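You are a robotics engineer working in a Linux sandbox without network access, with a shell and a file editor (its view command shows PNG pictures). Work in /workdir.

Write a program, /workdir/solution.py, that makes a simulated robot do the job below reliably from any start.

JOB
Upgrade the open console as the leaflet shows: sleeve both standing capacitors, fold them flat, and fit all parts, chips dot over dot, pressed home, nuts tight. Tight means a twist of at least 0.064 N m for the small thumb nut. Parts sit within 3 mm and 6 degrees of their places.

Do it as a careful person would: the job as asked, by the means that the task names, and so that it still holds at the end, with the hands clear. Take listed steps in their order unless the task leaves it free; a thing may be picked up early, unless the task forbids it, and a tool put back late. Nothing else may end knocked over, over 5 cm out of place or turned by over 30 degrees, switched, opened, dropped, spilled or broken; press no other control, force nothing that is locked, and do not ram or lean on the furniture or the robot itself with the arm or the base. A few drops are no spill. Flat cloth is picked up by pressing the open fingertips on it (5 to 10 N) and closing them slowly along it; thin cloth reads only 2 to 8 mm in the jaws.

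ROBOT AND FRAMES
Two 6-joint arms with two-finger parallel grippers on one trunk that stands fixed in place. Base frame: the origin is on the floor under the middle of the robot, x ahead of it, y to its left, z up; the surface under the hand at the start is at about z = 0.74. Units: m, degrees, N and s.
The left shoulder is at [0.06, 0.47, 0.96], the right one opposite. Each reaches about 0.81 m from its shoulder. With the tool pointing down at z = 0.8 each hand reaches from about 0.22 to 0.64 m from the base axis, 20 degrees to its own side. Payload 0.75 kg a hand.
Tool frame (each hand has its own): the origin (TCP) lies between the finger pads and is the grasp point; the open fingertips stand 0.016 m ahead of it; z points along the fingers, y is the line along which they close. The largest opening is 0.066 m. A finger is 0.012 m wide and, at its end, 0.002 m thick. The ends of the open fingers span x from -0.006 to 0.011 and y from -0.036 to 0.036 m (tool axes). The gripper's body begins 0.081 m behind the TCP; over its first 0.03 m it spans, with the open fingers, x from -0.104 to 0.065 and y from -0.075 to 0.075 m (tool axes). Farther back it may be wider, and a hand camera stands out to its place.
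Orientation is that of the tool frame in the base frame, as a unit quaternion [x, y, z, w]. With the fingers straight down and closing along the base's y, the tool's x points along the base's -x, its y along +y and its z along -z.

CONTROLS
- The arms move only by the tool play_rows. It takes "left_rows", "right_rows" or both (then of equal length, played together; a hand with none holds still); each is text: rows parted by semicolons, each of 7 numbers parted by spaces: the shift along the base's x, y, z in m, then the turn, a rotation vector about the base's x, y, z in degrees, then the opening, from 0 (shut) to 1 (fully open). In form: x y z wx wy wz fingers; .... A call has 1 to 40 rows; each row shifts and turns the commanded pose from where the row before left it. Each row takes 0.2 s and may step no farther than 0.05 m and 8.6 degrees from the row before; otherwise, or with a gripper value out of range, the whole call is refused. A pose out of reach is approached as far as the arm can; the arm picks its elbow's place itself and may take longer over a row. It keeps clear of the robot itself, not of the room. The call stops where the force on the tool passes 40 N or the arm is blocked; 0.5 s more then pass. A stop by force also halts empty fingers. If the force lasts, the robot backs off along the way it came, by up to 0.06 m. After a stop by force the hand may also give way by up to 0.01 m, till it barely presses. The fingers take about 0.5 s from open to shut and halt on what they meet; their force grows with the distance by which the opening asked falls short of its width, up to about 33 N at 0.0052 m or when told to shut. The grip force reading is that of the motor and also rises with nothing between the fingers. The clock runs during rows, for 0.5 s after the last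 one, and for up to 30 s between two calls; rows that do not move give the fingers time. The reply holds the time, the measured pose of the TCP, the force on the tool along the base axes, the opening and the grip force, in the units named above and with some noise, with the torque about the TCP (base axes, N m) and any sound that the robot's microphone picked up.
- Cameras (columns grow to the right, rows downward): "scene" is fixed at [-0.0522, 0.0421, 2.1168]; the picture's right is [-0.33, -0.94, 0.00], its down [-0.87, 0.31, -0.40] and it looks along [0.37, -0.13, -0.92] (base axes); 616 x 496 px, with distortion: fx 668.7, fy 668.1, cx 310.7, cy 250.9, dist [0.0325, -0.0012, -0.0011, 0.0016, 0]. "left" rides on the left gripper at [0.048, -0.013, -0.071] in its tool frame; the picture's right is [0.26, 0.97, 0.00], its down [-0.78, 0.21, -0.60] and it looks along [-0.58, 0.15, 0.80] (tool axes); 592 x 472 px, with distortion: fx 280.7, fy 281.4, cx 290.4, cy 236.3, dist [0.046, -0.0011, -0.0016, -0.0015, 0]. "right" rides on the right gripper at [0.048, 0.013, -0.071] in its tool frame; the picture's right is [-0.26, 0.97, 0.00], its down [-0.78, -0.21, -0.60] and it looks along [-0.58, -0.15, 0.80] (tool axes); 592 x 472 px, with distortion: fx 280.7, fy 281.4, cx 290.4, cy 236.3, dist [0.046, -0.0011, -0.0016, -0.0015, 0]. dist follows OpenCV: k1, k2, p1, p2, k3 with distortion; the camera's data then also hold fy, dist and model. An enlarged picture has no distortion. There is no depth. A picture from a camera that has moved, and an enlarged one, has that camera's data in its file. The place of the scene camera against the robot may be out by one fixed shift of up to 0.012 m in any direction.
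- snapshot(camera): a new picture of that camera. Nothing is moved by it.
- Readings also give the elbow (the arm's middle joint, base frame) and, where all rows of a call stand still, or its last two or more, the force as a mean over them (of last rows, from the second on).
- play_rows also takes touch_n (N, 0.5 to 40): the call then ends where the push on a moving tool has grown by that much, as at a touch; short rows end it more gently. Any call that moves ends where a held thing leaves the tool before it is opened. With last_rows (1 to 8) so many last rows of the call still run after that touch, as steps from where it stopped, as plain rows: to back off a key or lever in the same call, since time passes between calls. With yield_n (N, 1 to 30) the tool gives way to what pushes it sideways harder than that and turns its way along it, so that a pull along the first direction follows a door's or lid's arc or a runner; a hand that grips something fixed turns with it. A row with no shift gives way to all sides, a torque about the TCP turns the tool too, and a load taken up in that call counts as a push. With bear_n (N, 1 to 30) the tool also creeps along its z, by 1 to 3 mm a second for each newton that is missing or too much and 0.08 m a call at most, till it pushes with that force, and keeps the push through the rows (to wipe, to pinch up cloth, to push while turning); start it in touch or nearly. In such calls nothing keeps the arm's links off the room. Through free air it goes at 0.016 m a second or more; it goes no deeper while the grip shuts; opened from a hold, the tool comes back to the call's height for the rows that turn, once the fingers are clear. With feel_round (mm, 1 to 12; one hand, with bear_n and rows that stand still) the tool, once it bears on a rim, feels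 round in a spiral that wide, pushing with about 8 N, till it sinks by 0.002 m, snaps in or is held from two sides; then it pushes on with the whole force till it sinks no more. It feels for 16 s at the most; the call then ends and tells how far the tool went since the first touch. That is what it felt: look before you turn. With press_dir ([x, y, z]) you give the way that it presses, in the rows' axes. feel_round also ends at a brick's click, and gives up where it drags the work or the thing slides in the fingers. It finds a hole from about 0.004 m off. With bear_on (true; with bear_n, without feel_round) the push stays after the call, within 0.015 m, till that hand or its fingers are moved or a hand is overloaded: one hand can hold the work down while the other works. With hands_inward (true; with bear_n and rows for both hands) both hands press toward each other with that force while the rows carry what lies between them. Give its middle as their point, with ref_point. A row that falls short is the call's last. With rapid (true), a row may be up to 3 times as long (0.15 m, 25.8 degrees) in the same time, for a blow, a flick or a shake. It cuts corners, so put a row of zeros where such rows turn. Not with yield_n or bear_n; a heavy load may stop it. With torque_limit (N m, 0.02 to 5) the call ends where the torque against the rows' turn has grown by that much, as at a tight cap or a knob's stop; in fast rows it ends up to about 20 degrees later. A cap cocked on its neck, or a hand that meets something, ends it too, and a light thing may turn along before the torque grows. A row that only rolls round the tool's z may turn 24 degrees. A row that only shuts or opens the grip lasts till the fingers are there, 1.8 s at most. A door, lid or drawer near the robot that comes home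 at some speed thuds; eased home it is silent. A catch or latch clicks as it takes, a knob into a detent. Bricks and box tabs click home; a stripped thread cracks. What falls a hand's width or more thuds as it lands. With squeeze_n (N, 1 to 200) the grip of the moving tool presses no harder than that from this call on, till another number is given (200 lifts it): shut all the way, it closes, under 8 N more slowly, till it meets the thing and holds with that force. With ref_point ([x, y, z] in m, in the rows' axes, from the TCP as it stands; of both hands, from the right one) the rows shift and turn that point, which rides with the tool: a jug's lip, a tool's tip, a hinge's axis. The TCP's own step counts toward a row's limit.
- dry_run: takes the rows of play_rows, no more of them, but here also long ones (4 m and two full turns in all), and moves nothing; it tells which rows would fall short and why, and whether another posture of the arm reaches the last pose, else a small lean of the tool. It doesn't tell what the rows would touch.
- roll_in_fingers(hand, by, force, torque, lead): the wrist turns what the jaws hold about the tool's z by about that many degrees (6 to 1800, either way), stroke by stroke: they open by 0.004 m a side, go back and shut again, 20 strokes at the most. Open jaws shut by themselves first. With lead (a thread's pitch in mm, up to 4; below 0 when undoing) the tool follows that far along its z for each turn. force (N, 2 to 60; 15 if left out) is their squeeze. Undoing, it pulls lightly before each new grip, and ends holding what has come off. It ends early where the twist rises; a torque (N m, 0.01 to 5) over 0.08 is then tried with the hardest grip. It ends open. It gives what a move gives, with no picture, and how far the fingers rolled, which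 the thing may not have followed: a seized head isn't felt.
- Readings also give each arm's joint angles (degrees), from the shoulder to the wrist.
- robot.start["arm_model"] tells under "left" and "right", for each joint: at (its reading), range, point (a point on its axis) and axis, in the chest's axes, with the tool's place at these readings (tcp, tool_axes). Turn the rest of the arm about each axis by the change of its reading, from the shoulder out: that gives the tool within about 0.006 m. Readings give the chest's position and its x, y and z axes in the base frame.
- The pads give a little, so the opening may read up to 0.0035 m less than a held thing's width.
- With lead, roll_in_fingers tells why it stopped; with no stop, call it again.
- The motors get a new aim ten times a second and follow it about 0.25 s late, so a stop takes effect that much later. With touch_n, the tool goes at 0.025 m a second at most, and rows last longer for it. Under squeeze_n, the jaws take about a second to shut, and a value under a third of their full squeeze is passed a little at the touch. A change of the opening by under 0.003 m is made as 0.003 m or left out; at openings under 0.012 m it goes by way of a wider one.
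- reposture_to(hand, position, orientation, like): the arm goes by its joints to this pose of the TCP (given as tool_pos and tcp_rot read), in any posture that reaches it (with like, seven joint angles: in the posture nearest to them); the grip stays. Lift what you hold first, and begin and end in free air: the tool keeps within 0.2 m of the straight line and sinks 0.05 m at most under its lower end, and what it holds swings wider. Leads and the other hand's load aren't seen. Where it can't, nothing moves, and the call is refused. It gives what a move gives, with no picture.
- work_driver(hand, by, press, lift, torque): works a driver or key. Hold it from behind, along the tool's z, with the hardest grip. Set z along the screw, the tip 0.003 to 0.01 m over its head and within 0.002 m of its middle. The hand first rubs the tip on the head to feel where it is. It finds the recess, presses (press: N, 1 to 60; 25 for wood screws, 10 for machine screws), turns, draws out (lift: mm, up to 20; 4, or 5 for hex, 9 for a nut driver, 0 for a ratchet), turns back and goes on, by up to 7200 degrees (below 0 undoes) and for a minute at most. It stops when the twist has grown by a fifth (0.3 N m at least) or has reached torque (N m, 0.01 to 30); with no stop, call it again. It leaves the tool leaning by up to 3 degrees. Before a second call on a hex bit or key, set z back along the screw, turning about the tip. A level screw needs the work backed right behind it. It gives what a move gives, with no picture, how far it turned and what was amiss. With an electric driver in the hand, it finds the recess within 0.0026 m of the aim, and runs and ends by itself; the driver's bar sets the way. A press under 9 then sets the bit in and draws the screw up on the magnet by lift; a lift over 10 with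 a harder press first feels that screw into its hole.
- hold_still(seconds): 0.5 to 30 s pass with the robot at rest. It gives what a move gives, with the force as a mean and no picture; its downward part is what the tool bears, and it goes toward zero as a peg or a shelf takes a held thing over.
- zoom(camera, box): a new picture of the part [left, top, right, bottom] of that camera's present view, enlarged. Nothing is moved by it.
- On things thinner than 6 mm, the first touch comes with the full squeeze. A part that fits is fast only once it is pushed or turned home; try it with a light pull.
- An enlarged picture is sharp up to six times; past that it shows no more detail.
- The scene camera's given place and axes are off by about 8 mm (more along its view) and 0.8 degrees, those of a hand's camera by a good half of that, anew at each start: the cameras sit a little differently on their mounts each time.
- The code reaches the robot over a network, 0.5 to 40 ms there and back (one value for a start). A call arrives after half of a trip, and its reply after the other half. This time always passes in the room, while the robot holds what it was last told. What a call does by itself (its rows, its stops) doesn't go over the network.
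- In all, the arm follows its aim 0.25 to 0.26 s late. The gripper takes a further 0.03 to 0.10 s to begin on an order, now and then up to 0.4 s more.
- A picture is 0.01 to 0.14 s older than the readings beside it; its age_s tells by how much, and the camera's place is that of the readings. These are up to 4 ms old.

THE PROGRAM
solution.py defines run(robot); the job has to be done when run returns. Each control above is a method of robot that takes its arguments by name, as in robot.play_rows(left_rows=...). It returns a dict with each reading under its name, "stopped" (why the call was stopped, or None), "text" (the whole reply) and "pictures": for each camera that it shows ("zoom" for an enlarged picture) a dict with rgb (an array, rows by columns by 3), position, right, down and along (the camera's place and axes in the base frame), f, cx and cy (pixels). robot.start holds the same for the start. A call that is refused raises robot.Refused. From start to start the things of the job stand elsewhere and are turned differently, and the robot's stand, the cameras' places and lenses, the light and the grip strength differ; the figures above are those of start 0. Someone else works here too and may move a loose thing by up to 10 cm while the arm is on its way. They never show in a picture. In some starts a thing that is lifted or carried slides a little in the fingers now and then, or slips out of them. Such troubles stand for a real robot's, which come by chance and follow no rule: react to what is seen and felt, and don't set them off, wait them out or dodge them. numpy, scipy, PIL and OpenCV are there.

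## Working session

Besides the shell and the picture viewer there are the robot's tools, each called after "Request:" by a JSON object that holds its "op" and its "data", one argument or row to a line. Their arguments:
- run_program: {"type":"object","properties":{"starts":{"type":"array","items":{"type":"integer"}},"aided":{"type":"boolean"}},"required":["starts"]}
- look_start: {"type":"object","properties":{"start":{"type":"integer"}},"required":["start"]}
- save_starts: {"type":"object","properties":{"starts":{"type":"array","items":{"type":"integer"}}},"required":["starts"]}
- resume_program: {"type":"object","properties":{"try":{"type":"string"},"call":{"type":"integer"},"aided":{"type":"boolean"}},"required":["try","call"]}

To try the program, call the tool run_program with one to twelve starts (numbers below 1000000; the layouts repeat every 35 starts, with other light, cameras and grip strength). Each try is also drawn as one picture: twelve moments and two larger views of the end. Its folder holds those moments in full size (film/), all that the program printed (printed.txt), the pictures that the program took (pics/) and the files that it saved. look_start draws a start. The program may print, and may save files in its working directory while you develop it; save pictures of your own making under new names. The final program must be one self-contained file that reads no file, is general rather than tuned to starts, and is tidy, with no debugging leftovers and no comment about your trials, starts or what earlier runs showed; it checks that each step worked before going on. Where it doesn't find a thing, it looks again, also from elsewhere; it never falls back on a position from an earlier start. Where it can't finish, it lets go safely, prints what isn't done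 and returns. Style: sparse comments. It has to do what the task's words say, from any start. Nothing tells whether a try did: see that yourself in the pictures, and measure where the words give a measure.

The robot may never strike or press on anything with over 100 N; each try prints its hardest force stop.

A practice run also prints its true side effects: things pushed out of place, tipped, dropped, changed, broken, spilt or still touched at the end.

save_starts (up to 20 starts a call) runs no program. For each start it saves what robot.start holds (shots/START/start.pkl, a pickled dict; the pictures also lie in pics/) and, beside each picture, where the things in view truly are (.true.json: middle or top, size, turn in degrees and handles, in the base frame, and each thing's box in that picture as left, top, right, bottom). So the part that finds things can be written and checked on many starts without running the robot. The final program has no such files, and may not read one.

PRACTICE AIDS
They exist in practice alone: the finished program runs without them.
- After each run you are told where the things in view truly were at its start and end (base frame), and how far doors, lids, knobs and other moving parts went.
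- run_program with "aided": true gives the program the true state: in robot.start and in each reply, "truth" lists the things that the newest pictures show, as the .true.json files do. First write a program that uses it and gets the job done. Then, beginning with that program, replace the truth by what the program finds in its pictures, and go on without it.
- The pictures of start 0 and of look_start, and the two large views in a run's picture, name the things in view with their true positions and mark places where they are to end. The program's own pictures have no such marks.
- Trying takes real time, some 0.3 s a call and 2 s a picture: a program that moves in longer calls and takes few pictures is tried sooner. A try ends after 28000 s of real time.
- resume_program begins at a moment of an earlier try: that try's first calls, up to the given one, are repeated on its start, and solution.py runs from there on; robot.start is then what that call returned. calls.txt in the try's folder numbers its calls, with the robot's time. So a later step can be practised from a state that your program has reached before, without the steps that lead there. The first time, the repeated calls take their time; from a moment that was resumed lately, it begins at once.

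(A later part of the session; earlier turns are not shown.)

```bash
cd /workdir && cat src/f_bench.py src/h_plan.py
```

```text
from e_room import *


# ---------------------------------------------------------------- the bench

CONSOLE, TRAY = Shape(console_pieces(), 2.0), Shape(tray_pieces(), 4.0)
MAT_EDGE = Shape([MAT, *MAT_LINES, box(300, 720, (-5, 5), weight=0), box((150, 400), 600, (-5, 5), weight=0)], 3.0, 150)
PARKED = {'left': (270, 375, 1010), 'right': (280, -450, 1010)}


def level(M, z):
    """The same place and heading, level and at the given height."""
    return pose(rot(EZ, np.arctan2(M[1, 0], M[0, 0])), (M[0, 3], M[1, 3], z))


def green_outline(view):
    """The middle and heading of the largest green patch, and whether it has the board's size."""
    rgb = view.soft(1.5)
    green = (rgb[..., 1] > 1.12 * rgb[..., 0] + 6) & (rgb[..., 1] > 1.08 * rgb[..., 2] + 3) & (view.blocked == 0)
    green = cv2.morphologyEx(green.astype(np.uint8), cv2.MORPH_CLOSE, np.ones((7, 7), np.uint8))
    patches = cv2.findContours(cv2.morphologyEx(green, cv2.MORPH_OPEN, np.ones((5, 5), np.uint8)),
                               cv2.RETR_EXTERNAL, cv2.CHAIN_APPROX_NONE)[0]
    grounds = [view.on_level(c[:, 0], FLOOR + PCB)[:, :2].astype(np.float32) for c in patches]
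    grounds = [g for g in grounds if norm(g.mean(0) - [470, -50]) < 300]
    if not grounds:
        return None
    middle, size, heading = cv2.minAreaRect(max(grounds, key=cv2.contourArea))
    return pose(rot(EZ, (heading + 90 * (size[0] < size[1])) * DEG), (*middle, FLOOR))


class Part:
    """A part and where it lies; once it is fitted, seat is its pose on the console."""

    def __init__(self, kind, M, worth=0.0, likeness=0.0):
        self.kind, self.pose, self.worth, self.likeness = kind, M, worth, likeness
        self.seat, self.dotted, self.fast, self.studied, self.presses, self.turned = None, False, False, 0, 0, 0.0

    @property
    def middle(self):
        return apply(self.pose, self.kind.middle)

    @property
    def top(self):
        return apply(self.pose, self.kind.outer)[:, 2].max()


class Bench:
    """What is known of the bench, and how the arms are measured against it."""

    def __init__(self, robot):
        self.robot = robot
        self.arms = [Arm(robot, side) for side in ('right', 'left')]
        self.console = self.tray = self.mat = None
        self.fitted, self.loose, self.clutter, self.folded, self.surveyed = [], [], [], [False, False], False
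        self.random = np.random.default_rng(0)
        self._board = None, None

    def set_console(self, M, near=None):
        """Takes the console as level; a point on it that is given stays where M has it."""
        self.console = level(M, FLOOR)
        if near is not None:
            self.console = shift(apply(M, near) - apply(self.console, near)) @ self.console
        for part in self.fitted:
            part.pose = self.console @ part.seat

    def capacitor(self, k):
        """The pose on the console of a capacitor's pivot, with z along the capacitor."""
        return pose(rot(EX, np.pi / 2 * self.folded[k]), (*CAPACITORS[k], CAP_PIVOT))

    def board(self):
        """The console with all that is fitted, as one shape."""
        state = [p.seat.tobytes() for p in self.fitted] + self.folded
        if state != self._board[0]:
            pieces = CONSOLE.pieces + [CAPACITOR.placed(self.capacitor(k), 0.3) for k in (0, 1)]
            for part in self.fitted:
                pieces += [p.placed(part.seat, 0.3) for p in part.kind.shape.pieces if p.weight >= 0.5]
            self._board = state, Shape(pieces, 2.0)
        return self._board[1]

    def terrain(self, without=(), bare=False):
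        land = Terrain(TABLE)
        x, y = (455, -50) if self.mat is None else self.mat[:2, 3]
        unsure = 50 * (self.mat is None)
        for lo, hi in (((0, -190), (175, 190)), ((0, -800), (950, y - 535)), ((x - 75 - unsure, y + 555 - unsure), (950, 800))):
            land.raise_to(corners((*lo, 0), (*hi, 0)), 2000)
        for rise in range(0, 330, 10):
            land.raise_to(corners((x + 162 - unsure + 0.25 * rise, y - 350, 0), (950, y + 240, 0)), TABLE + rise + 10)
        land.raise_to(corners((x + 175, y + 370, 0), (950, 800, 0)), TABLE + 50)
        if not self.surveyed:
            land.raise_to(corners((190, -800, 0), (950, 800, 0)), FLOOR + 35)
            land.raise_to(corners((x - 150, y - 210, 0), (950, y + 190, 0)), FLOOR + 62)
            return land
        land.add([box(300, 720, (-5, 0))] + TRAY.pieces, self.tray)
        land.add([box(262, 172, (0, PCB + 2.6))] + CONSOLE.pieces, self.console)
        for k in (0, 1):
            land.add([CAPACITOR, LEAD], self.console @ self.capacitor(k))
        for part in self.fitted + ([] if bare else self.loose + self.clutter):
            if part not in without:
                land.add(part.kind.hull, part.pose)
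        return land

    def parking(self, arm):
        return arm.solve(pose(rot(EY, np.pi), PARKED[arm.side]))

    def park(self, arm):
        travel(arm, self.parking(arm), self.terrain())

    def find_console(self, arm):
        """Finds the console with no knowledge of where it stands."""
        aim = np.array([470, -50, FLOOR + PCB])
        for attempt in range(6):
            q, rays = viewpoints(arm, aim, 380, self.terrain())
            cost = angle(rays, -EZ) + 0.3 * np.abs(q[:, 5] - q[:, 0]) + self.random.uniform(0, 0.2 * attempt, len(q))
            travel(arm, q[np.argmin(cost)], self.terrain())
            view = arm.look()
            M = green_outline(view)
            if M is not None:
                fits = [fit_edges(CONSOLE, view, M @ pose(rot(EZ, turn)), reach, stiffness(30, 8))
                        for turn in (0, np.pi) for reach in (12, 24)]
                fit = max(fits, key=lambda f: f.score)
                spy.log('find', [f.score for f in fits], fit.seen); spy.show(view, 'find', (CONSOLE, fit.pose))  #dev
                if fit.score > 0.45:
                    return view, fit
                aim = apply(M, [0, 0, PCB])
        raise Trouble('the console was not found')

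    def take_sighting(self, arm, view, fit):
        tool = inv(fit.pose) @ view.camera @ inv(arm.mount)
        doubt = 0.3 * np.linalg.inv(carried(fit.info, tool)) + np.linalg.inv(stiffness(0.35, 0.12))
        arm.learn(self.console @ tool, np.linalg.inv(doubt))

    def calibrate(self, arm):
        """Learns the arm's errors from pictures of the console, taken in unlike postures."""
        view, fit = self.find_console(arm)
        first = self.console is None
        if first:
            self.console = level(fit.pose, FLOOR)
        self.take_sighting(arm, view, fit)
        for attempt in range(14):
            misses = attempt + 1 - len(arm.sightings)
            point = self.console[:3, 3] + [-20, 50 if arm.side == 'left' else -50, PCB]
            q, rays = viewpoints(arm, point, (230, 190, 160)[min(attempt, 2)], self.terrain())
            seen = np.array([s[0] for s in arm.sightings])
            novelty = np.min(norm((q[:, None] - seen) * [3, 1.5, 1, 1, 2, 0.5]), 1)
            cost = 0.25 * effort(q, arm.goal) - novelty + 3 * np.maximum(angle(rays, -EZ) - 40 * DEG, 0)
            travel(arm, q[np.argmin(cost + self.random.uniform(0, 0.2 + 0.3 * misses, len(q)))], self.terrain())
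            view = arm.look((60, 0, 532, 376))
            wide = len(arm.sightings) < 4
            fit = track(CONSOLE, view, self.console, 45 if wide else 15, stiffness(20, 6), (-4, 0, 4) if wide else (0,))
            fit = fit_edges(CONSOLE, view, fit.pose, 8, stiffness(20, 6))
            spy.log('cal', fit.score, fit.seen, untwist(inv(self.console) @ fit.pose) / [1, 1, 1, DEG, DEG, DEG])  #dev
            if fit.score > 0.47 and fit.seen > 300:
                self.take_sighting(arm, view, fit)
            if len(arm.sightings) >= 7:
                break
        if len(arm.sightings) < 4:
            raise Trouble('the console could not be measured')
        spy.log('calibrated', arm.side, arm.offsets / DEG, untwist(arm.base), untwist(self.console))  #dev

    def square_up(self):
        """Shifts and turns all that is known so that the measured shoulders lie where the robot has them."""
        true = np.array([arm.chain.shoulder for arm in self.arms])
        seen = np.array([apply(arm.base, arm.chain.shoulder) for arm in self.arms])
        back = shift(true.mean(0) * [1, 1, 0]) @ pose(swing((seen[1] - seen[0]) * [1, 1, 0], true[1] - true[0]))
        back = back @ shift(-seen.mean(0) * [1, 1, 0])
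        self.console = back @ self.console
        for arm in self.arms:
            arm.base, arm.sightings = back @ arm.base, [(q, back @ tool, info) for q, tool, info in arm.sightings]
        spy.log('square', norm(seen[1] - seen[0]), untwist(self.console))  #dev

    def prepare(self):
        for arm in self.arms:
            arm.repose(self.parking(arm))
        for arm in self.arms:
            for turn in (0, 25, -25, 50):
                if turn:
                    travel(arm, self.parking(arm) + [0, 0, 0, 0, 0, turn * DEG], self.terrain())
                if arm.find_mount():
                    break
        for arm in self.arms:
            self.calibrate(arm)
            self.park(arm)
        self.square_up()
from g_sight import *


# ---------------------------------------------------------------- choosing how to hold a part

TIP_CORNERS = np.array([[x, y, TIP] for x in (-2, 8.8) for y in (0, 2)])
HAND_OUTLINE = np.concatenate([corners((-38, -75, -111), (38, 75, -79)), corners((-106, -24, -140), (-45, 24, -93)),
                               corners((38, -28, -95), (62, 28, -66)), corners((-42, -42, -240), (42, 42, -130))])
MARGINS = ((5.0, 0.0), (3.0, 0.25), (1.6, 0.7))


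class NoHold(Trouble):
    """The fingers have no room at a part."""


def hand_cost(arm, tools, terrain, gap, rise=30.0, lean_cost=0.7):
    """How awkward each tool pose is, coming down from above; infinite where it can't be done."""
    cost = np.full(len(tools), np.inf)
    lean = np.arccos(np.clip(-tools[:, 2, 2], -1, 1))
    k = np.flatnonzero(lean < 72 * DEG)
    q, raised = arm.solve(tools[k]), arm.solve(shift(0, 0, rise) @ tools[k])
    fine = arm.reaches(q, 0.5 * DEG) & arm.reaches(raised, 0.5 * DEG)
    k, q = k[fine], q[fine]
    fine = terrain.over(tools[k], HAND_OUTLINE, True) > 4
    k, q = k[fine], q[fine] / DEG
    room = terrain.body_room(tools[k], gap)
    strain = (np.maximum(56 - q[:, 2], 0) / 24) ** 2 + (np.maximum(np.abs(q[:, 3]) - 50, 0) / 60) ** 2
    strain += (np.maximum(32 - q[:, 4], 0) / 18) ** 2 + (np.maximum(np.abs(q[:, 5]) - 120, 0) / 80) ** 2
    cost[k] = np.where(room > 4, strain + lean_cost * (lean[k] / (45 * DEG)) ** 2 + 3 / np.maximum(room, 1), np.inf)
    return cost


class Chances:
    """The cost of each hold on a part at one pose, and which of its like poses and which opening that takes."""

    def __init__(self, arm, kind, M, terrain, seat=False, floor=None, lean_cost=0.7):
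        G, poor, grips = kind.holds()
        widths = np.array([g.width for g in grips])
        likes = M @ kind.likes[::1 if floor is None or not kind.round else 2]
        self.pose, self.likes = M, likes
        self.cost = np.full(poor.shape, np.inf)
        self.like, self.margin = np.zeros(poor.shape, int), np.zeros(poor.shape)
        for width in np.unique(widths):
            ways = np.flatnonzero((widths == width) & [g.fits or not seat for g in grips])
            tools = (likes[:, None] @ G[ways, 4]).reshape(-1, 4, 4)
            coarse = hand_cost(arm, tools, terrain, min(width + 10, JAWS), lean_cost=lean_cost)
            coarse = (coarse + 3 * np.abs(tools[:, 2, 1]) * kind.round).reshape(len(likes), -1)
            for rank in np.argsort(coarse, 0)[:1 if floor is not None else 10]:
                use = np.isfinite(coarse[rank, np.arange(len(ways))])
                if use.any():
                    self._weigh(ways[use], rank[use], coarse[rank[use], np.flatnonzero(use)], G, width, terrain, floor)

    def _weigh(self, ways, like, coarse, G, width, terrain, floor):
        tools = (self.likes[like][:, None] @ G[ways]).reshape(-1, 4, 4)
        if floor is not None:
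            tips = np.concatenate(both_fingers(TIP_CORNERS, width + 10))
            rooms = [np.min(tools[:, 2, :3] @ tips.T, 1) + tools[:, 2, 3] - floor]
        else:
            swept = [terrain.tip_room(tools, min(width + 2 * m, JAWS)) for m in (0, 1.6, 3.2, 5, 6.6)]
            rooms = [np.min(swept[:n], 0) for n in (5, 4, 3)]
        for room, (margin, extra) in zip(rooms, MARGINS):
            cost = np.where(room > -0.2, extra + 0.3 / (np.maximum(room, 0) + 0.7), np.inf).reshape(len(ways), -1)
            cost = cost + coarse[:, None]
            better = cost < self.cost[ways]
            for mine, new in ((self.cost, cost), (self.like, like[:, None]), (self.margin, margin)):
                mine[ways] = np.where(better, new, mine[ways])


class Move:
    """One hold on a part, from where it lies to its seat or to a free spot."""

    def __init__(self, arm, kind, start, end, index, final):
        G, _, grips = kind.holds()
        self.arm, self.hold, self.final = arm, G[index], final
        self.axis, self.width = grips[index[0]].axis, grips[index[0]].width
        self.like = inv(start.pose) @ start.likes[start.like[index]]
        self.target = end.likes[end.like[index]]
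        self.openings = [min(self.width + 2 * c.margin[index], JAWS) for c in (start, end)]


def free_spots(terrain, mat, radius):
    """Level places with nothing near, and their heights."""
    grid = np.stack(np.meshgrid(np.arange(200, 640, 2.0), np.arange(-520, 440, 2.0), indexing='ij'), -1)
    height = terrain.height(grid)
    on_table = grid[..., 0] > mat[0, 3] - 186
    room = np.max([2 * cv2.distanceTransform(((height == z) & on_table).astype(np.uint8), cv2.DIST_L2, 5)
                   for z in (FLOOR, TABLE)], 0)
    spots = []
    for wish in ((330, 0), (340, 130), (340, -140), (400, 230), (400, -260)):
        cost = norm(grid - wish) + 25 * (height == TABLE) + 4 * np.maximum(radius + 22 - room, 0)
        i, j = np.unravel_index(np.argmin(np.where(room > radius + 7, cost, np.inf)), cost.shape)
        if room[i, j] > radius + 7 and all(norm(grid[i, j] - s[:2]) > 30 for s in spots):
            spots.append(np.r_[grid[i, j], height[i, j]])
    return spots


def resting_places(bench, kind, terrain, headings=12):
    return [(pose(rot(EZ, turn * 2 * np.pi / headings), spot) @ rest, spot[2]) for spot in free_spots(terrain, bench.mat, kind.radius)
            for rest in kind.rests for turn in range(1 if kind.round and abs(rest[2, 2]) > 0.9 else headings)]


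def place_for_load(bench, arm):
    """A pose on a free spot at which the part can be let go as it is held."""
    kind, terrain = arm.load.kind, bench.terrain()
    targets = [M @ like for M, _ in resting_places(bench, kind, terrain, 24) for like in kind.likes]
    odd, R = len(targets), (arm.tool @ arm.held)[:3, :3]
    targets += [pose(R, spot - R @ kind.middle * [1, 1, 0] - EZ * np.min(kind.outer @ R[2]))
                for spot in free_spots(terrain, bench.mat, kind.radius)]
    targets = np.reshape(targets, (-1, 4, 4))
    tools = targets @ inv(arm.held)
    cost = hand_cost(arm, tools, terrain, arm.gap + 8) + norm(tools[:, :3, 3] - arm.tips) / 500 - 0.3 * targets[:, 2, 2]
    cost[odd:] += 4
    near = np.argsort(cost)[:300]
    cost = cost[near] + np.maximum(-terrain.tip_room(tools[near], arm.gap + 8), 0)
    if not np.isfinite(cost.min(initial=np.inf)):
        raise Trouble(f'no place for the {kind.name}')
    return targets[near[np.argmin(cost)]]


def plan(bench, part, seat, barred=()):
    """The first move of the cheapest way to the seat; with no seat, to a free spot, and chips face up."""
    kind, terrain = part.kind, bench.terrain([part])
    lean_cost = 2.0 if kind is NUT else 0.7
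    G, poor, _ = kind.holds()
    starts = [Chances(arm, kind, part.pose, terrain) for arm in bench.arms]
    for start, arm in zip(starts, bench.arms):
        for side, tool in barred:
            near = np.einsum('ij,...ij', tool[:3, :3], start.likes[start.like][..., :3, :3] @ G[..., :3, :3]) > 2.9
            start.cost = start.cost + 1.5 * near * (side == arm.side)
    ends = [] if seat is None else [Chances(arm, kind, seat, terrain, True, lean_cost=lean_cost) for arm in bench.arms]
    choices = [(starts[a].cost + poor + end.cost, a, end, True) for a, end in enumerate(ends)]
    if min([c[0].min() for c in choices], default=np.inf) > 4.0:
        places = resting_places(bench, kind, bench.terrain() if seat is None and kind not in CHIPS else terrain)
        stages = [[Chances(arm, kind, M, terrain, floor=floor) for arm in bench.arms] for M, floor in places]
        costs = np.array([[c.cost for c in stage] for stage in stages]).reshape(-1, 2, *poor.shape)
        direct = np.array([end.cost for end in ends]) if ends else np.inf
        left = np.array([0 if seat is None and (kind not in (*CHIPS, CARD) or M[2, 2] > 0.9) else np.inf for M, _ in places])
        for _ in range(3):
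            onward = np.minimum(direct, np.min(costs + left[:, None, None, None], 0, initial=np.inf))
            left = np.minimum(left, 1.2 + np.min(costs + poor + onward, (1, 2, 3)))
        choices += [(starts[a].cost + poor + stage[a].cost + rest, a, stage[a], False)
                    for stage, rest in zip(stages, left) for a in (0, 1)]
    cost, a, end, final = min(choices, key=lambda c: c[0].min(), default=(np.array(np.inf), 0, None, False))
    if not np.isfinite(cost.min()):
        raise NoHold(f'no way to hold the {kind.name}')
    index = np.unravel_index(np.argmin(cost), cost.shape)
    spy.log('plan', kind.name, bench.arms[a].side, 'final' if final else 'stage', cost.min(), starts[a].cost[index], poor[index], end.cost[index], 'tip', apply(G[index], TIP_MIDDLE), 'z', G[index][:3, 2], 'y', G[index][:3, 1])  #dev
    return Move(bench.arms[a], kind, starts[a], end, index, final)
```

```bash
cd /workdir && cat src/c_models.py src/c_hand.py
```

```text
from c_hand import *


# ---------------------------------------------------------------- the console
# Console frame: origin under its middle, x along it towards the A/V socket, y towards the cartridge slot.

PCB, SOCKET_TOP = 20.0, 24.4
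CAPACITORS, CAP_PIVOT, CAP_TOP = ((-84, 2), (-52, 2)), 28.0, 52.0
STUDS, STUD_TOP = ((-20, -4), (70, -4)), 38.8
CAPACITOR = rod(0, 0, 6, (39.5 - CAP_PIVOT, CAP_TOP - CAP_PIVOT), weight=0.5)
LEAD = rod(0, 0, 2, (0, 60 - CAP_PIVOT))


def socket(x, y, pins, length, foot, top):
    rings = [rod(x + (i - (pins - 1) / 2) * 2.54, y + s * 7.62, 1.9, top, 1, 'gold', weight=0.6)
             for i in range(pins) for s in (-1, 1)]
    return [box(span(x, length), span(y, 20), (foot, top - 0.1), -1, 'black', corner=0.5),
            box(span(x, length - 8), span(y, 8), (top, top), 1, 'green'),
            rod(x - length / 2 + 2, y, 2.7, top, 1, 'white')] + rings


def outline(xs, ys, width=0.9):
    return ([box(span(x, width), ys, (PCB, PCB), 1, weight=0.5) for x in xs]
            + [box(xs, span(y, width), (PCB, PCB), 1, weight=0.5) for y in ys])


def console_pieces():
    pieces = [box(261, 171.5, (2, 17.5), -1, corner=8, weight=0.3),
              box(249, 158.5, (PCB, PCB), 1, corner=4, weight=0.4)]
    for x, y, pins, length in ((-84, -56, 12, 33), (-30, -56, 12, 33), (28, -56, 14, 38), (25, -4, 20, 53)):
        pieces += socket(x, y, pins, length, PCB, SOCKET_TOP)
    pieces += [box(span(88, 52.7), span(-57.3, 14), (22.6, 24.3), -1, weight=0.5),
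               box(span(104, 14), span(40, 48), (PCB, 27.1), 1, corner=0.5),
               box(span(104, 5.4), span(40, 36.4), (27.1, 27.1), -1),
               box(span(24, 55.6), span(56, 8.7), (PCB, 34.8), -1, corner=0.5),
               box(span(-102, 26.6), span(42, 50.6), (PCB, 41.7), 0, corner=1, weight=0.6),
               box(span(-102, 25.4), span(42, 49.5), (41.8, 41.8), -1, corner=1, weight=0.6),
               box(span(-52, 14.2), span(58, 8.2), (22.6, 22.6), 1),
               box(span(-52, 9.9), span(58, 4.2), (22.8, 32.7), -1),
               box(span(-52, 10), span(59.6, 1), (32.7, 38.5), 0, weight=0.3),
               rod(76, 64, 9.7, (PCB, 33.2), -1), rod(-110, -8, 6.5, (PCB, 41.2)),
               box(span(-111, 11), span(-28.7, 3.8), (PCB, 32.5), corner=2, weight=0.3)]
    pieces += [rod(x, y, 3.5, (PCB, STUD_TOP), weight=0.4) for x, y in STUDS]
    pieces += [rod(x, y, 4.5, (22.3, 26.7), -1) for x, y in ((-76.1, 68.2), (-28.1, 70.2), (69.9, 36.2))]
    pieces += [box(span(24 + (i - 7.5) * 3, 1.55), span(56 + s * 1.8, 2), (34.9, 34.9), 1, weight=0.6)
               for i in range(16) for s in (-1, 1)]
    pieces += [box(span(x, 6), span(-72.1, 2.3), (21.8, 21.8), 1, corner=0.8) for x in (-106, -57, -2, 54)]
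    pieces += [box(span(x, w), span(y, h), (21.9, 21.9), 1, weight=0.6) for x, y, w, h in (
        (-52.3, 25.9, 37, 5.8), (28.3, 29.9, 42.8, 5.8), (104.1, -11.3, 5.9, 23.6),
        (-84, -17.3, 5.8, 23.6), (-52, -17.3, 5.8, 23.6))]
    pieces += outline((-29.8, 80), (-25.25, 17)) + outline((-90.4, -77.6), (-35.3, 5))
    pieces += outline((-58.2, -45.6), (-35.3, 5))
    pieces += [box(span(x, w), 150, (PCB, PCB), 1, weight=0.5) for x, w in ((-122.6, 2.9), (123, 3.6))]
    pieces += [box(238, span(y, 2.9), (PCB, PCB), 1, weight=0.5) for y in (-77.6, 77.6)]
    return pieces


# ---------------------------------------------------------------- the tray
# Tray frame: origin on its floor, in the middle.

TABLE, FLOOR = 740.0, 745.0
PADS = ((-25, 280, 20, 36), (-25, 200, 20, 36), (-95, 300, 20, 40), (35, -205, 20, 56), (-35, -235, 20, 60),
        (60, -305, 52, 18), (65, 295, 49, 25))
PEGS = ((-95, 230), (-95, 185))


TRAY_FLOOR, TRAY_LABEL = box(296, 716, (0, 0), 0, 'blue'), box(span(-137, 14), 67, (0, 0))
TABLE_TOP, MAT = box((-198, 215), 1040, (-5, -5), 0, 'beige'), box((-180.5, 216), 437, (-5, -5), -1, 'slate')
MAT_LINES = [box(span(-174.3, 1), 420, (-5, -5))] + [box((-170, 158), span(y, 1), (-5, -5)) for y in (-212.3, 212.3)]
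LEAFLET = box((163, 300), (-280, 280), (-5, 10))


def tray_pieces():
    return ([box(span(s * 147.5, 4.6), 716, (-5, 6), -1, 'rim') for s in (-1, 1)]
            + [box(296, span(s * 357.5, 4.6), (-5, 6), -1, 'rim') for s in (-1, 1)]
            + [box(span(x, a), span(y, b), (0, 8), 1, 'pink', weight=2) for x, y, a, b in PADS]
            + [rod(x, y, 5.4, (0, 9), -1, 'rim') for x, y in PEGS])


# ---------------------------------------------------------------- the parts
# Each part's frame lies at the middle of its foot, with the console's axes once it is fitted.

PAD_POINTS = np.array([[x, 0, z] for x in np.arange(-0.8, 8, 1.4) for z in np.arange(15.5, 9, -1.0)])
TIP_MIDDLE = np.array([3.4, 0, TIP])
DEPTHS = np.array([-2.4, -1.6, -0.8, 0, 0.8, 1.6, 2.4, 3.2, 4.2, 5.5, 7.5, 10])


class Grip:
    """Two opposite sides by which a part can be held: the axis across them and the box that they bound."""

    def __init__(self, axis, sides, cost=0.0, fits=True, slide=(0,), tip=TIP_MIDDLE):
        self.axis, self.lo, self.hi, self.cost, self.fits = axis, sides.lo, sides.hi, cost, fits
        self.slide, self.tip, self.width = slide, np.array(tip), (sides.hi - sides.lo)[axis]

    def holds(self):
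        """For each way of coming in, tool poses in the part's frame and how poorly each holds."""
        across, middle, size = np.eye(3)[self.axis], (self.lo + self.hi) / 2, self.hi - self.lo
        others = [i for i in range(3) if i != self.axis]
        longer = np.eye(3)[max(others, key=lambda i: size[i])]
        for flip in (1, -1):
            for a in np.arange(48) * 7.5 * DEG:
                ahead = rot(across, a) @ np.eye(3)[others[1]]
                R = np.c_[np.cross(flip * across, ahead), flip * across, ahead]
                to_edge = np.min(size / 2 / (np.abs(ahead) + 1e-9))
                tips = np.array([middle + s * longer + (d - to_edge) * ahead for s in self.slide for d in DEPTHS])
                pads = (PAD_POINTS - self.tip) @ R.T + tips[:, None] - middle
                area = 1.4 * np.clip(np.min((size / 2 - np.abs(pads))[..., others], -1) + 0.5, 0, 1).sum(1)
                poor = np.where(area > 4, 5 / (area + 1e-3), np.inf) + 0.02 * np.abs(np.repeat(self.slide, len(DEPTHS)))
                yield [pose(R, t - R @ self.tip) for t in tips], poor - 0.005 * np.tile(DEPTHS, len(self.slide))


class Kind:
    """What a part looks like, how it can be held, how it rests, and how else it may be propped up."""

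    def __init__(self, name, pieces, hull, grips, rests, turns=1, two_ended=False, squeeze=15, props=()):
        self.name, self.shape, self.hull, self.grips, self.squeeze = name, Shape(pieces, 1.0), hull, grips, squeeze
        self.round, self.sketch = turns > 2, Shape([p for p in pieces if p.paint or p.weight > 0.55 or p.weight == 0.25], 1.0 if turns > 2 else 1.5)
        self.outer = np.concatenate([p.points for p in hull])
        self.middle = (self.outer.min(0) + self.outer.max(0)) / 2
        self.radius = norm(self.outer - self.middle).max()
        self.skin = np.concatenate([p.skin() for p in hull])
        self.lies = [pose(R, -R @ self.middle * [1, 1, 0] - EZ * np.min(self.outer @ R[2])) for R in (*rests, *props)]
        self.rests = self.lies[:len(rests)]
        ends = [np.eye(4)] + [pose(rot(EY, np.pi), 2 * self.middle * EZ)] * two_ended
        self.likes = np.array([E @ pose(rot(EZ, 2 * np.pi * k / turns)) for E in ends for k in range(turns)])
        self._holds = None

    def holds(self):
        """Tool poses by way and place, their costs, and each way's grip."""
        if self._holds is None:
            count = len(DEPTHS) * max(len(g.slide) for g in self.grips)
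            G, cost, grips = zip(*[(np.resize(G, (count, 4, 4)), np.resize(poor, count) + g.cost, g)
                                   for g in self.grips for G, poor in g.holds()])
            self._holds = np.array(G), np.array(cost), grips
        return self._holds


UPRIGHT, UPSIDE_DOWN = np.eye(3), rot(EX, np.pi)
ON_SIDES, ON_ENDS = ([rot(axis, s * np.pi / 2) for s in (1, -1)] for axis in (EX, EY))


def chip(name, pins, paint):
    length = pins * 2.54 + 1.6
    places = [((i - (pins - 1) / 2) * 2.54, s) for i in range(pins) for s in (-1, 1)]
    pieces = [box(length, 14, (4.6, 8), 0 if paint == 'orange' else -1, 'black'),
              box(length - 1, 13, (8.01, 8.01), 0, paint, weight=0),
              box(span(2, 21), 9, (8.02, 8.02), 0, 'print' if paint == 'black' else paint, weight=0),
              rod(3.5 - length / 2, 0, 4.5, 8.1, 1, 'dot', weight=1.5)]
    pieces += [box(length - 2, span(s * 7.4, 0.8), (6.3, 6.3), 0, 'print', weight=0) for s in (-1, 1)]
    pieces += [box(span(x, 1.45), span(s * 7.4, 0.7), (4.5, 6.3), weight=0.25) for x, s in places]
    pieces += [box(span(x, 0.5), span(s * 7.62, 0.25), (0, 4.5), weight=0.08) for x, s in places]
    grips = [Grip(1, box(length, 15.6, (2.5, 8)), slide=(0, -length / 4, length / 4)),
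             Grip(0, box(length, 14, (4.6, 8)), 0.1), Grip(2, box(length, 14, (0, 8)), 2, False)]
    return Kind(name, pieces, [box(length, 15.6, (0, 8))], grips, [UPRIGHT, *ON_SIDES, UPSIDE_DOWN])


def card():
    board = box(108, 40, (10.4, 12), 0, 'purple', corner=3)
    pieces = [board, rod(-45, 0, 4.65, 12.05), rod(45, 0, 4.65, 12.05),
              box(span(-28, 11.7), span(15.45, 6.9), (12, 15.3), 1, 'yellow')]
    pieces += [box(span(x, 7.85), span(13.85, 7.2), (12, 13.3), -1, weight=0.5) for x in (-8.05, 5.95, 19.85)]
    pieces += socket(0, 0, 20, 53, 12, 16.4) + [box(52, 18, (4.4, 10.4), -1, weight=0.2)]
    hull = [board, box(53, 20, (0, 16.4)), box(span(-28, 11.7), span(15.45, 6.9), (12, 15.3))]
    grips = [Grip(1, box(100, 40, (7, 12)), slide=(0, -14, 14)), Grip(1, box(53, 20, (12, 16.4)), 1.0)]
    return Kind('upgrade card', pieces, hull, grips, [UPRIGHT, UPSIDE_DOWN])


def jack():
    body, tongue = box(15.8, 54, (5, 27), -1, 'black', corner=0.5), box(4.5, 36, (0, 5), -1, 'black', weight=0.5)
    pieces, barrels = [body, tongue], []
    for y, paint in ((-17.15, 'yellow'), (0, 'white'), (17.15, 'red')):
        barrels.append(rod(y, 17, 8.15, (9.8, 17.8), 0, 'any', axis=0, weight=0.6))
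        pieces += [rod(0, y, 8.9, 27.1, 1, paint), rod(y, 17, 12, (8, 9.8), 1, paint, axis=0, weight=0.6)]
    return Kind('jack block', pieces + barrels, [body, tongue] + barrels, [Grip(1, body)],
                [rot(EY, 39 * DEG), rot(EY, -np.pi / 2), UPSIDE_DOWN], props=[UPRIGHT, rot(EY, 105 * DEG)])


def heat_sink():
    pieces = [box(25.2, 9, (0, 25), -1, 'black'), box(10.65, 5, (25.1, 25.1), -1, weight=0.6)]
    pieces += [box(span((i - 2.5) * 5, 1.05), span(y, 3.5), (0, 25), -1, 'black', weight=0.5 if i % 5 == 0 else 0.15)
               for i in range(6) for y in (-6.25, 6.25)]
    body = box(26, 16, (0, 25))
    return Kind('heat sink', pieces, [body], [Grip(0, body), Grip(1, body, 0.2), Grip(2, body, 1, False)],
                [UPRIGHT, ON_SIDES[0], ON_ENDS[0], UPSIDE_DOWN], 2)


def lid():
    body = box(29.3, 53, (0.2, 10), 0, 'grey')
    pieces = [body] + [rod(0, y, 4.2, 10.05, -1, 'hole') for y in (-14, 14)]
    return Kind('modulator lid', pieces, [box(30.5, 54.5, (0, 10))], [Grip(0, body, slide=(0, -10, 10)), Grip(1, body, 0.2)],
                [UPRIGHT, ON_SIDES[0], ON_ENDS[0], UPSIDE_DOWN], 2)


def guide():
    body = box(72, 22, (0, 26), 0, 'grey', corner=2)
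    pieces = [body, box(66.9, 16.9, (26.05, 26.05), -1, 'any', corner=1), box(57.5, 10.5, (-0.05, -0.05), -1, 'any', facing=-1)]
    return Kind('cartridge guide', pieces, [body], [Grip(1, body, slide=(0, -16, 16)), Grip(2, body, 1, False)],
                [UPRIGHT, ON_SIDES[0], UPSIDE_DOWN], 2)


def tube(name, diameter, bore, length, tone, paint, collar=0.0, slide=(0,), tip=TIP_MIDDLE, **more):
    body = rod(0, 0, diameter, (collar, length), tone, paint)
    solids = [body] + [rod(0, 0, 9.4, (0, collar), tone, paint)] * (collar > 0)
    holes = [rod(0, 0, bore, length + 0.05, -1, 'hole'), rod(0, 0, bore, -0.05, -1, 'hole', facing=-1)]
    grips = [Grip(1, box(4, diameter, (collar, length)), slide=slide, tip=tip),
             Grip(2, box(0.8 * diameter, 0.8 * diameter, (0, length)), 1, False, (0, -2.5, 2.5, -5, 5))]
    rests = [UPRIGHT] * (length < 2 * diameter) + [ON_ENDS[0]] + [UPSIDE_DOWN] * (collar > 0)
    return Kind(name, solids + holes, solids, grips, rests, 24, collar == 0, **more)


MEMORY, BOOT, GRAPHICS = chip('memory chip', 12, 'black'), chip('boot chip', 14, 'orange'), chip('graphics chip', 20, 'black')
CARD, JACK, SINK, LID, GUIDE = card(), jack(), heat_sink(), lid(), guide()
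SLEEVE = tube('sleeve', 8.5, 6.9, 26, 0, 'black', slide=(0, -6, 6), squeeze=5)
SPACER = tube('spacer', 11, 4.6, 11.4, 0, 'white')
NUT = tube('thumb nut', 13, 4.3, 13, 0, 'gold', 3.8, tip=(0, 0, TIP))
CHIPS = (BOOT, MEMORY, GRAPHICS)
KINDS = (SLEEVE, BOOT, MEMORY, SPACER, CARD, NUT, GRAPHICS, LID, SINK, JACK, GUIDE)

STEPS = ([(SLEEVE, (*at, CAP_PIVOT + 2)) for at in CAPACITORS]
         + [(BOOT, (28, -56, 21)), (MEMORY, (-30, -56, 21)), (MEMORY, (-84, -56, 21))]
         + [(SPACER, (*at, 20.6)) for at in STUDS] + [(CARD, (25, -4, 21.3))] + [(NUT, (*at, 33.4)) for at in STUDS]
         + [(GRAPHICS, (25, -4, 34.3)), (LID, (-102, 42, 33.5)), (SINK, (-52, 58, 22.6)),
            (JACK, (104, 40, 20.9)), (GUIDE, (24, 56, PCB))])
from b_shape import *


# ---------------------------------------------------------------- the fingers as their own camera sees them
# Points of the finger on the tool's +y side, with y counted from half the opening.

TIP = 16.0
BLADE = np.array([[8.3, 0, 16], [-1.5, 0, 15.8], [8.3, 1.8, 16], [-1.5, 1.8, 15.8], [18.3, 23.8, -34], [18.3, 5, -34],
                  [-30.1, 7.9, -63], [-30.1, 30, -63]])
KNUCKLE = np.array([[18, 4.5, -34], [18, 24, -34], [23.5, 5.5, -40], [23.5, 30, -40], [28.5, 6.5, -48],
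                    [28.5, 36, -48], [30.5, 7, -56], [30.5, 40, -56], [28.5, 8, -71], [28.5, 40, -71],
                    [-30.1, 7.9, -63], [-30.1, 40, -63]])


def both_fingers(points, gap):
    return [(points + [0, gap / 2, 0]) * [1, side, 1] for side in (-1, 1)]


class FingerOutline:
    def __init__(self, gap):
        lines = ((BLADE[1], np.array([-16.7, 4.16, -26]), -EX, 50), (BLADE[0], BLADE[1], EZ, 10),
                 (BLADE[2], BLADE[4], unit(EX + EY + EZ), 50))
        rows = np.concatenate([np.c_[a + np.linspace(0.05, 0.9, n)[:, None] * (b - a),
                                     np.tile(np.r_[unit(b - a), out], (n, 1))] for a, b, out, n in lines])
        rows[:, 1] += gap / 2
        self.rows = np.r_[rows, rows * np.tile([1, -1, 1], 3)]

    def edges(self, eye, keep=None):
        rows = self.rows if keep is None else self.rows[keep(self.rows[:, :3])]
        ones = np.ones(len(rows))
        return rows[:, :3], rows[:, 3:6], rows[:, 6:], -ones, ones, 30 * ones, np.arange(len(rows))


def block_fingers(view, mount, gap):
    for points in both_fingers(BLADE, gap) + both_fingers(KNUCKLE, gap):
        c = apply(inv(mount), points)
        c[:, 2] = np.maximum(c[:, 2], 4)
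        cv2.fillConvexPoly(view.blocked, cv2.convexHull(view.pixel(c).astype(np.int32)), 1)
    view.blocked = cv2.dilate(view.blocked, np.ones((3, 3), np.uint8), iterations=int(2 + view.f / 350))
```

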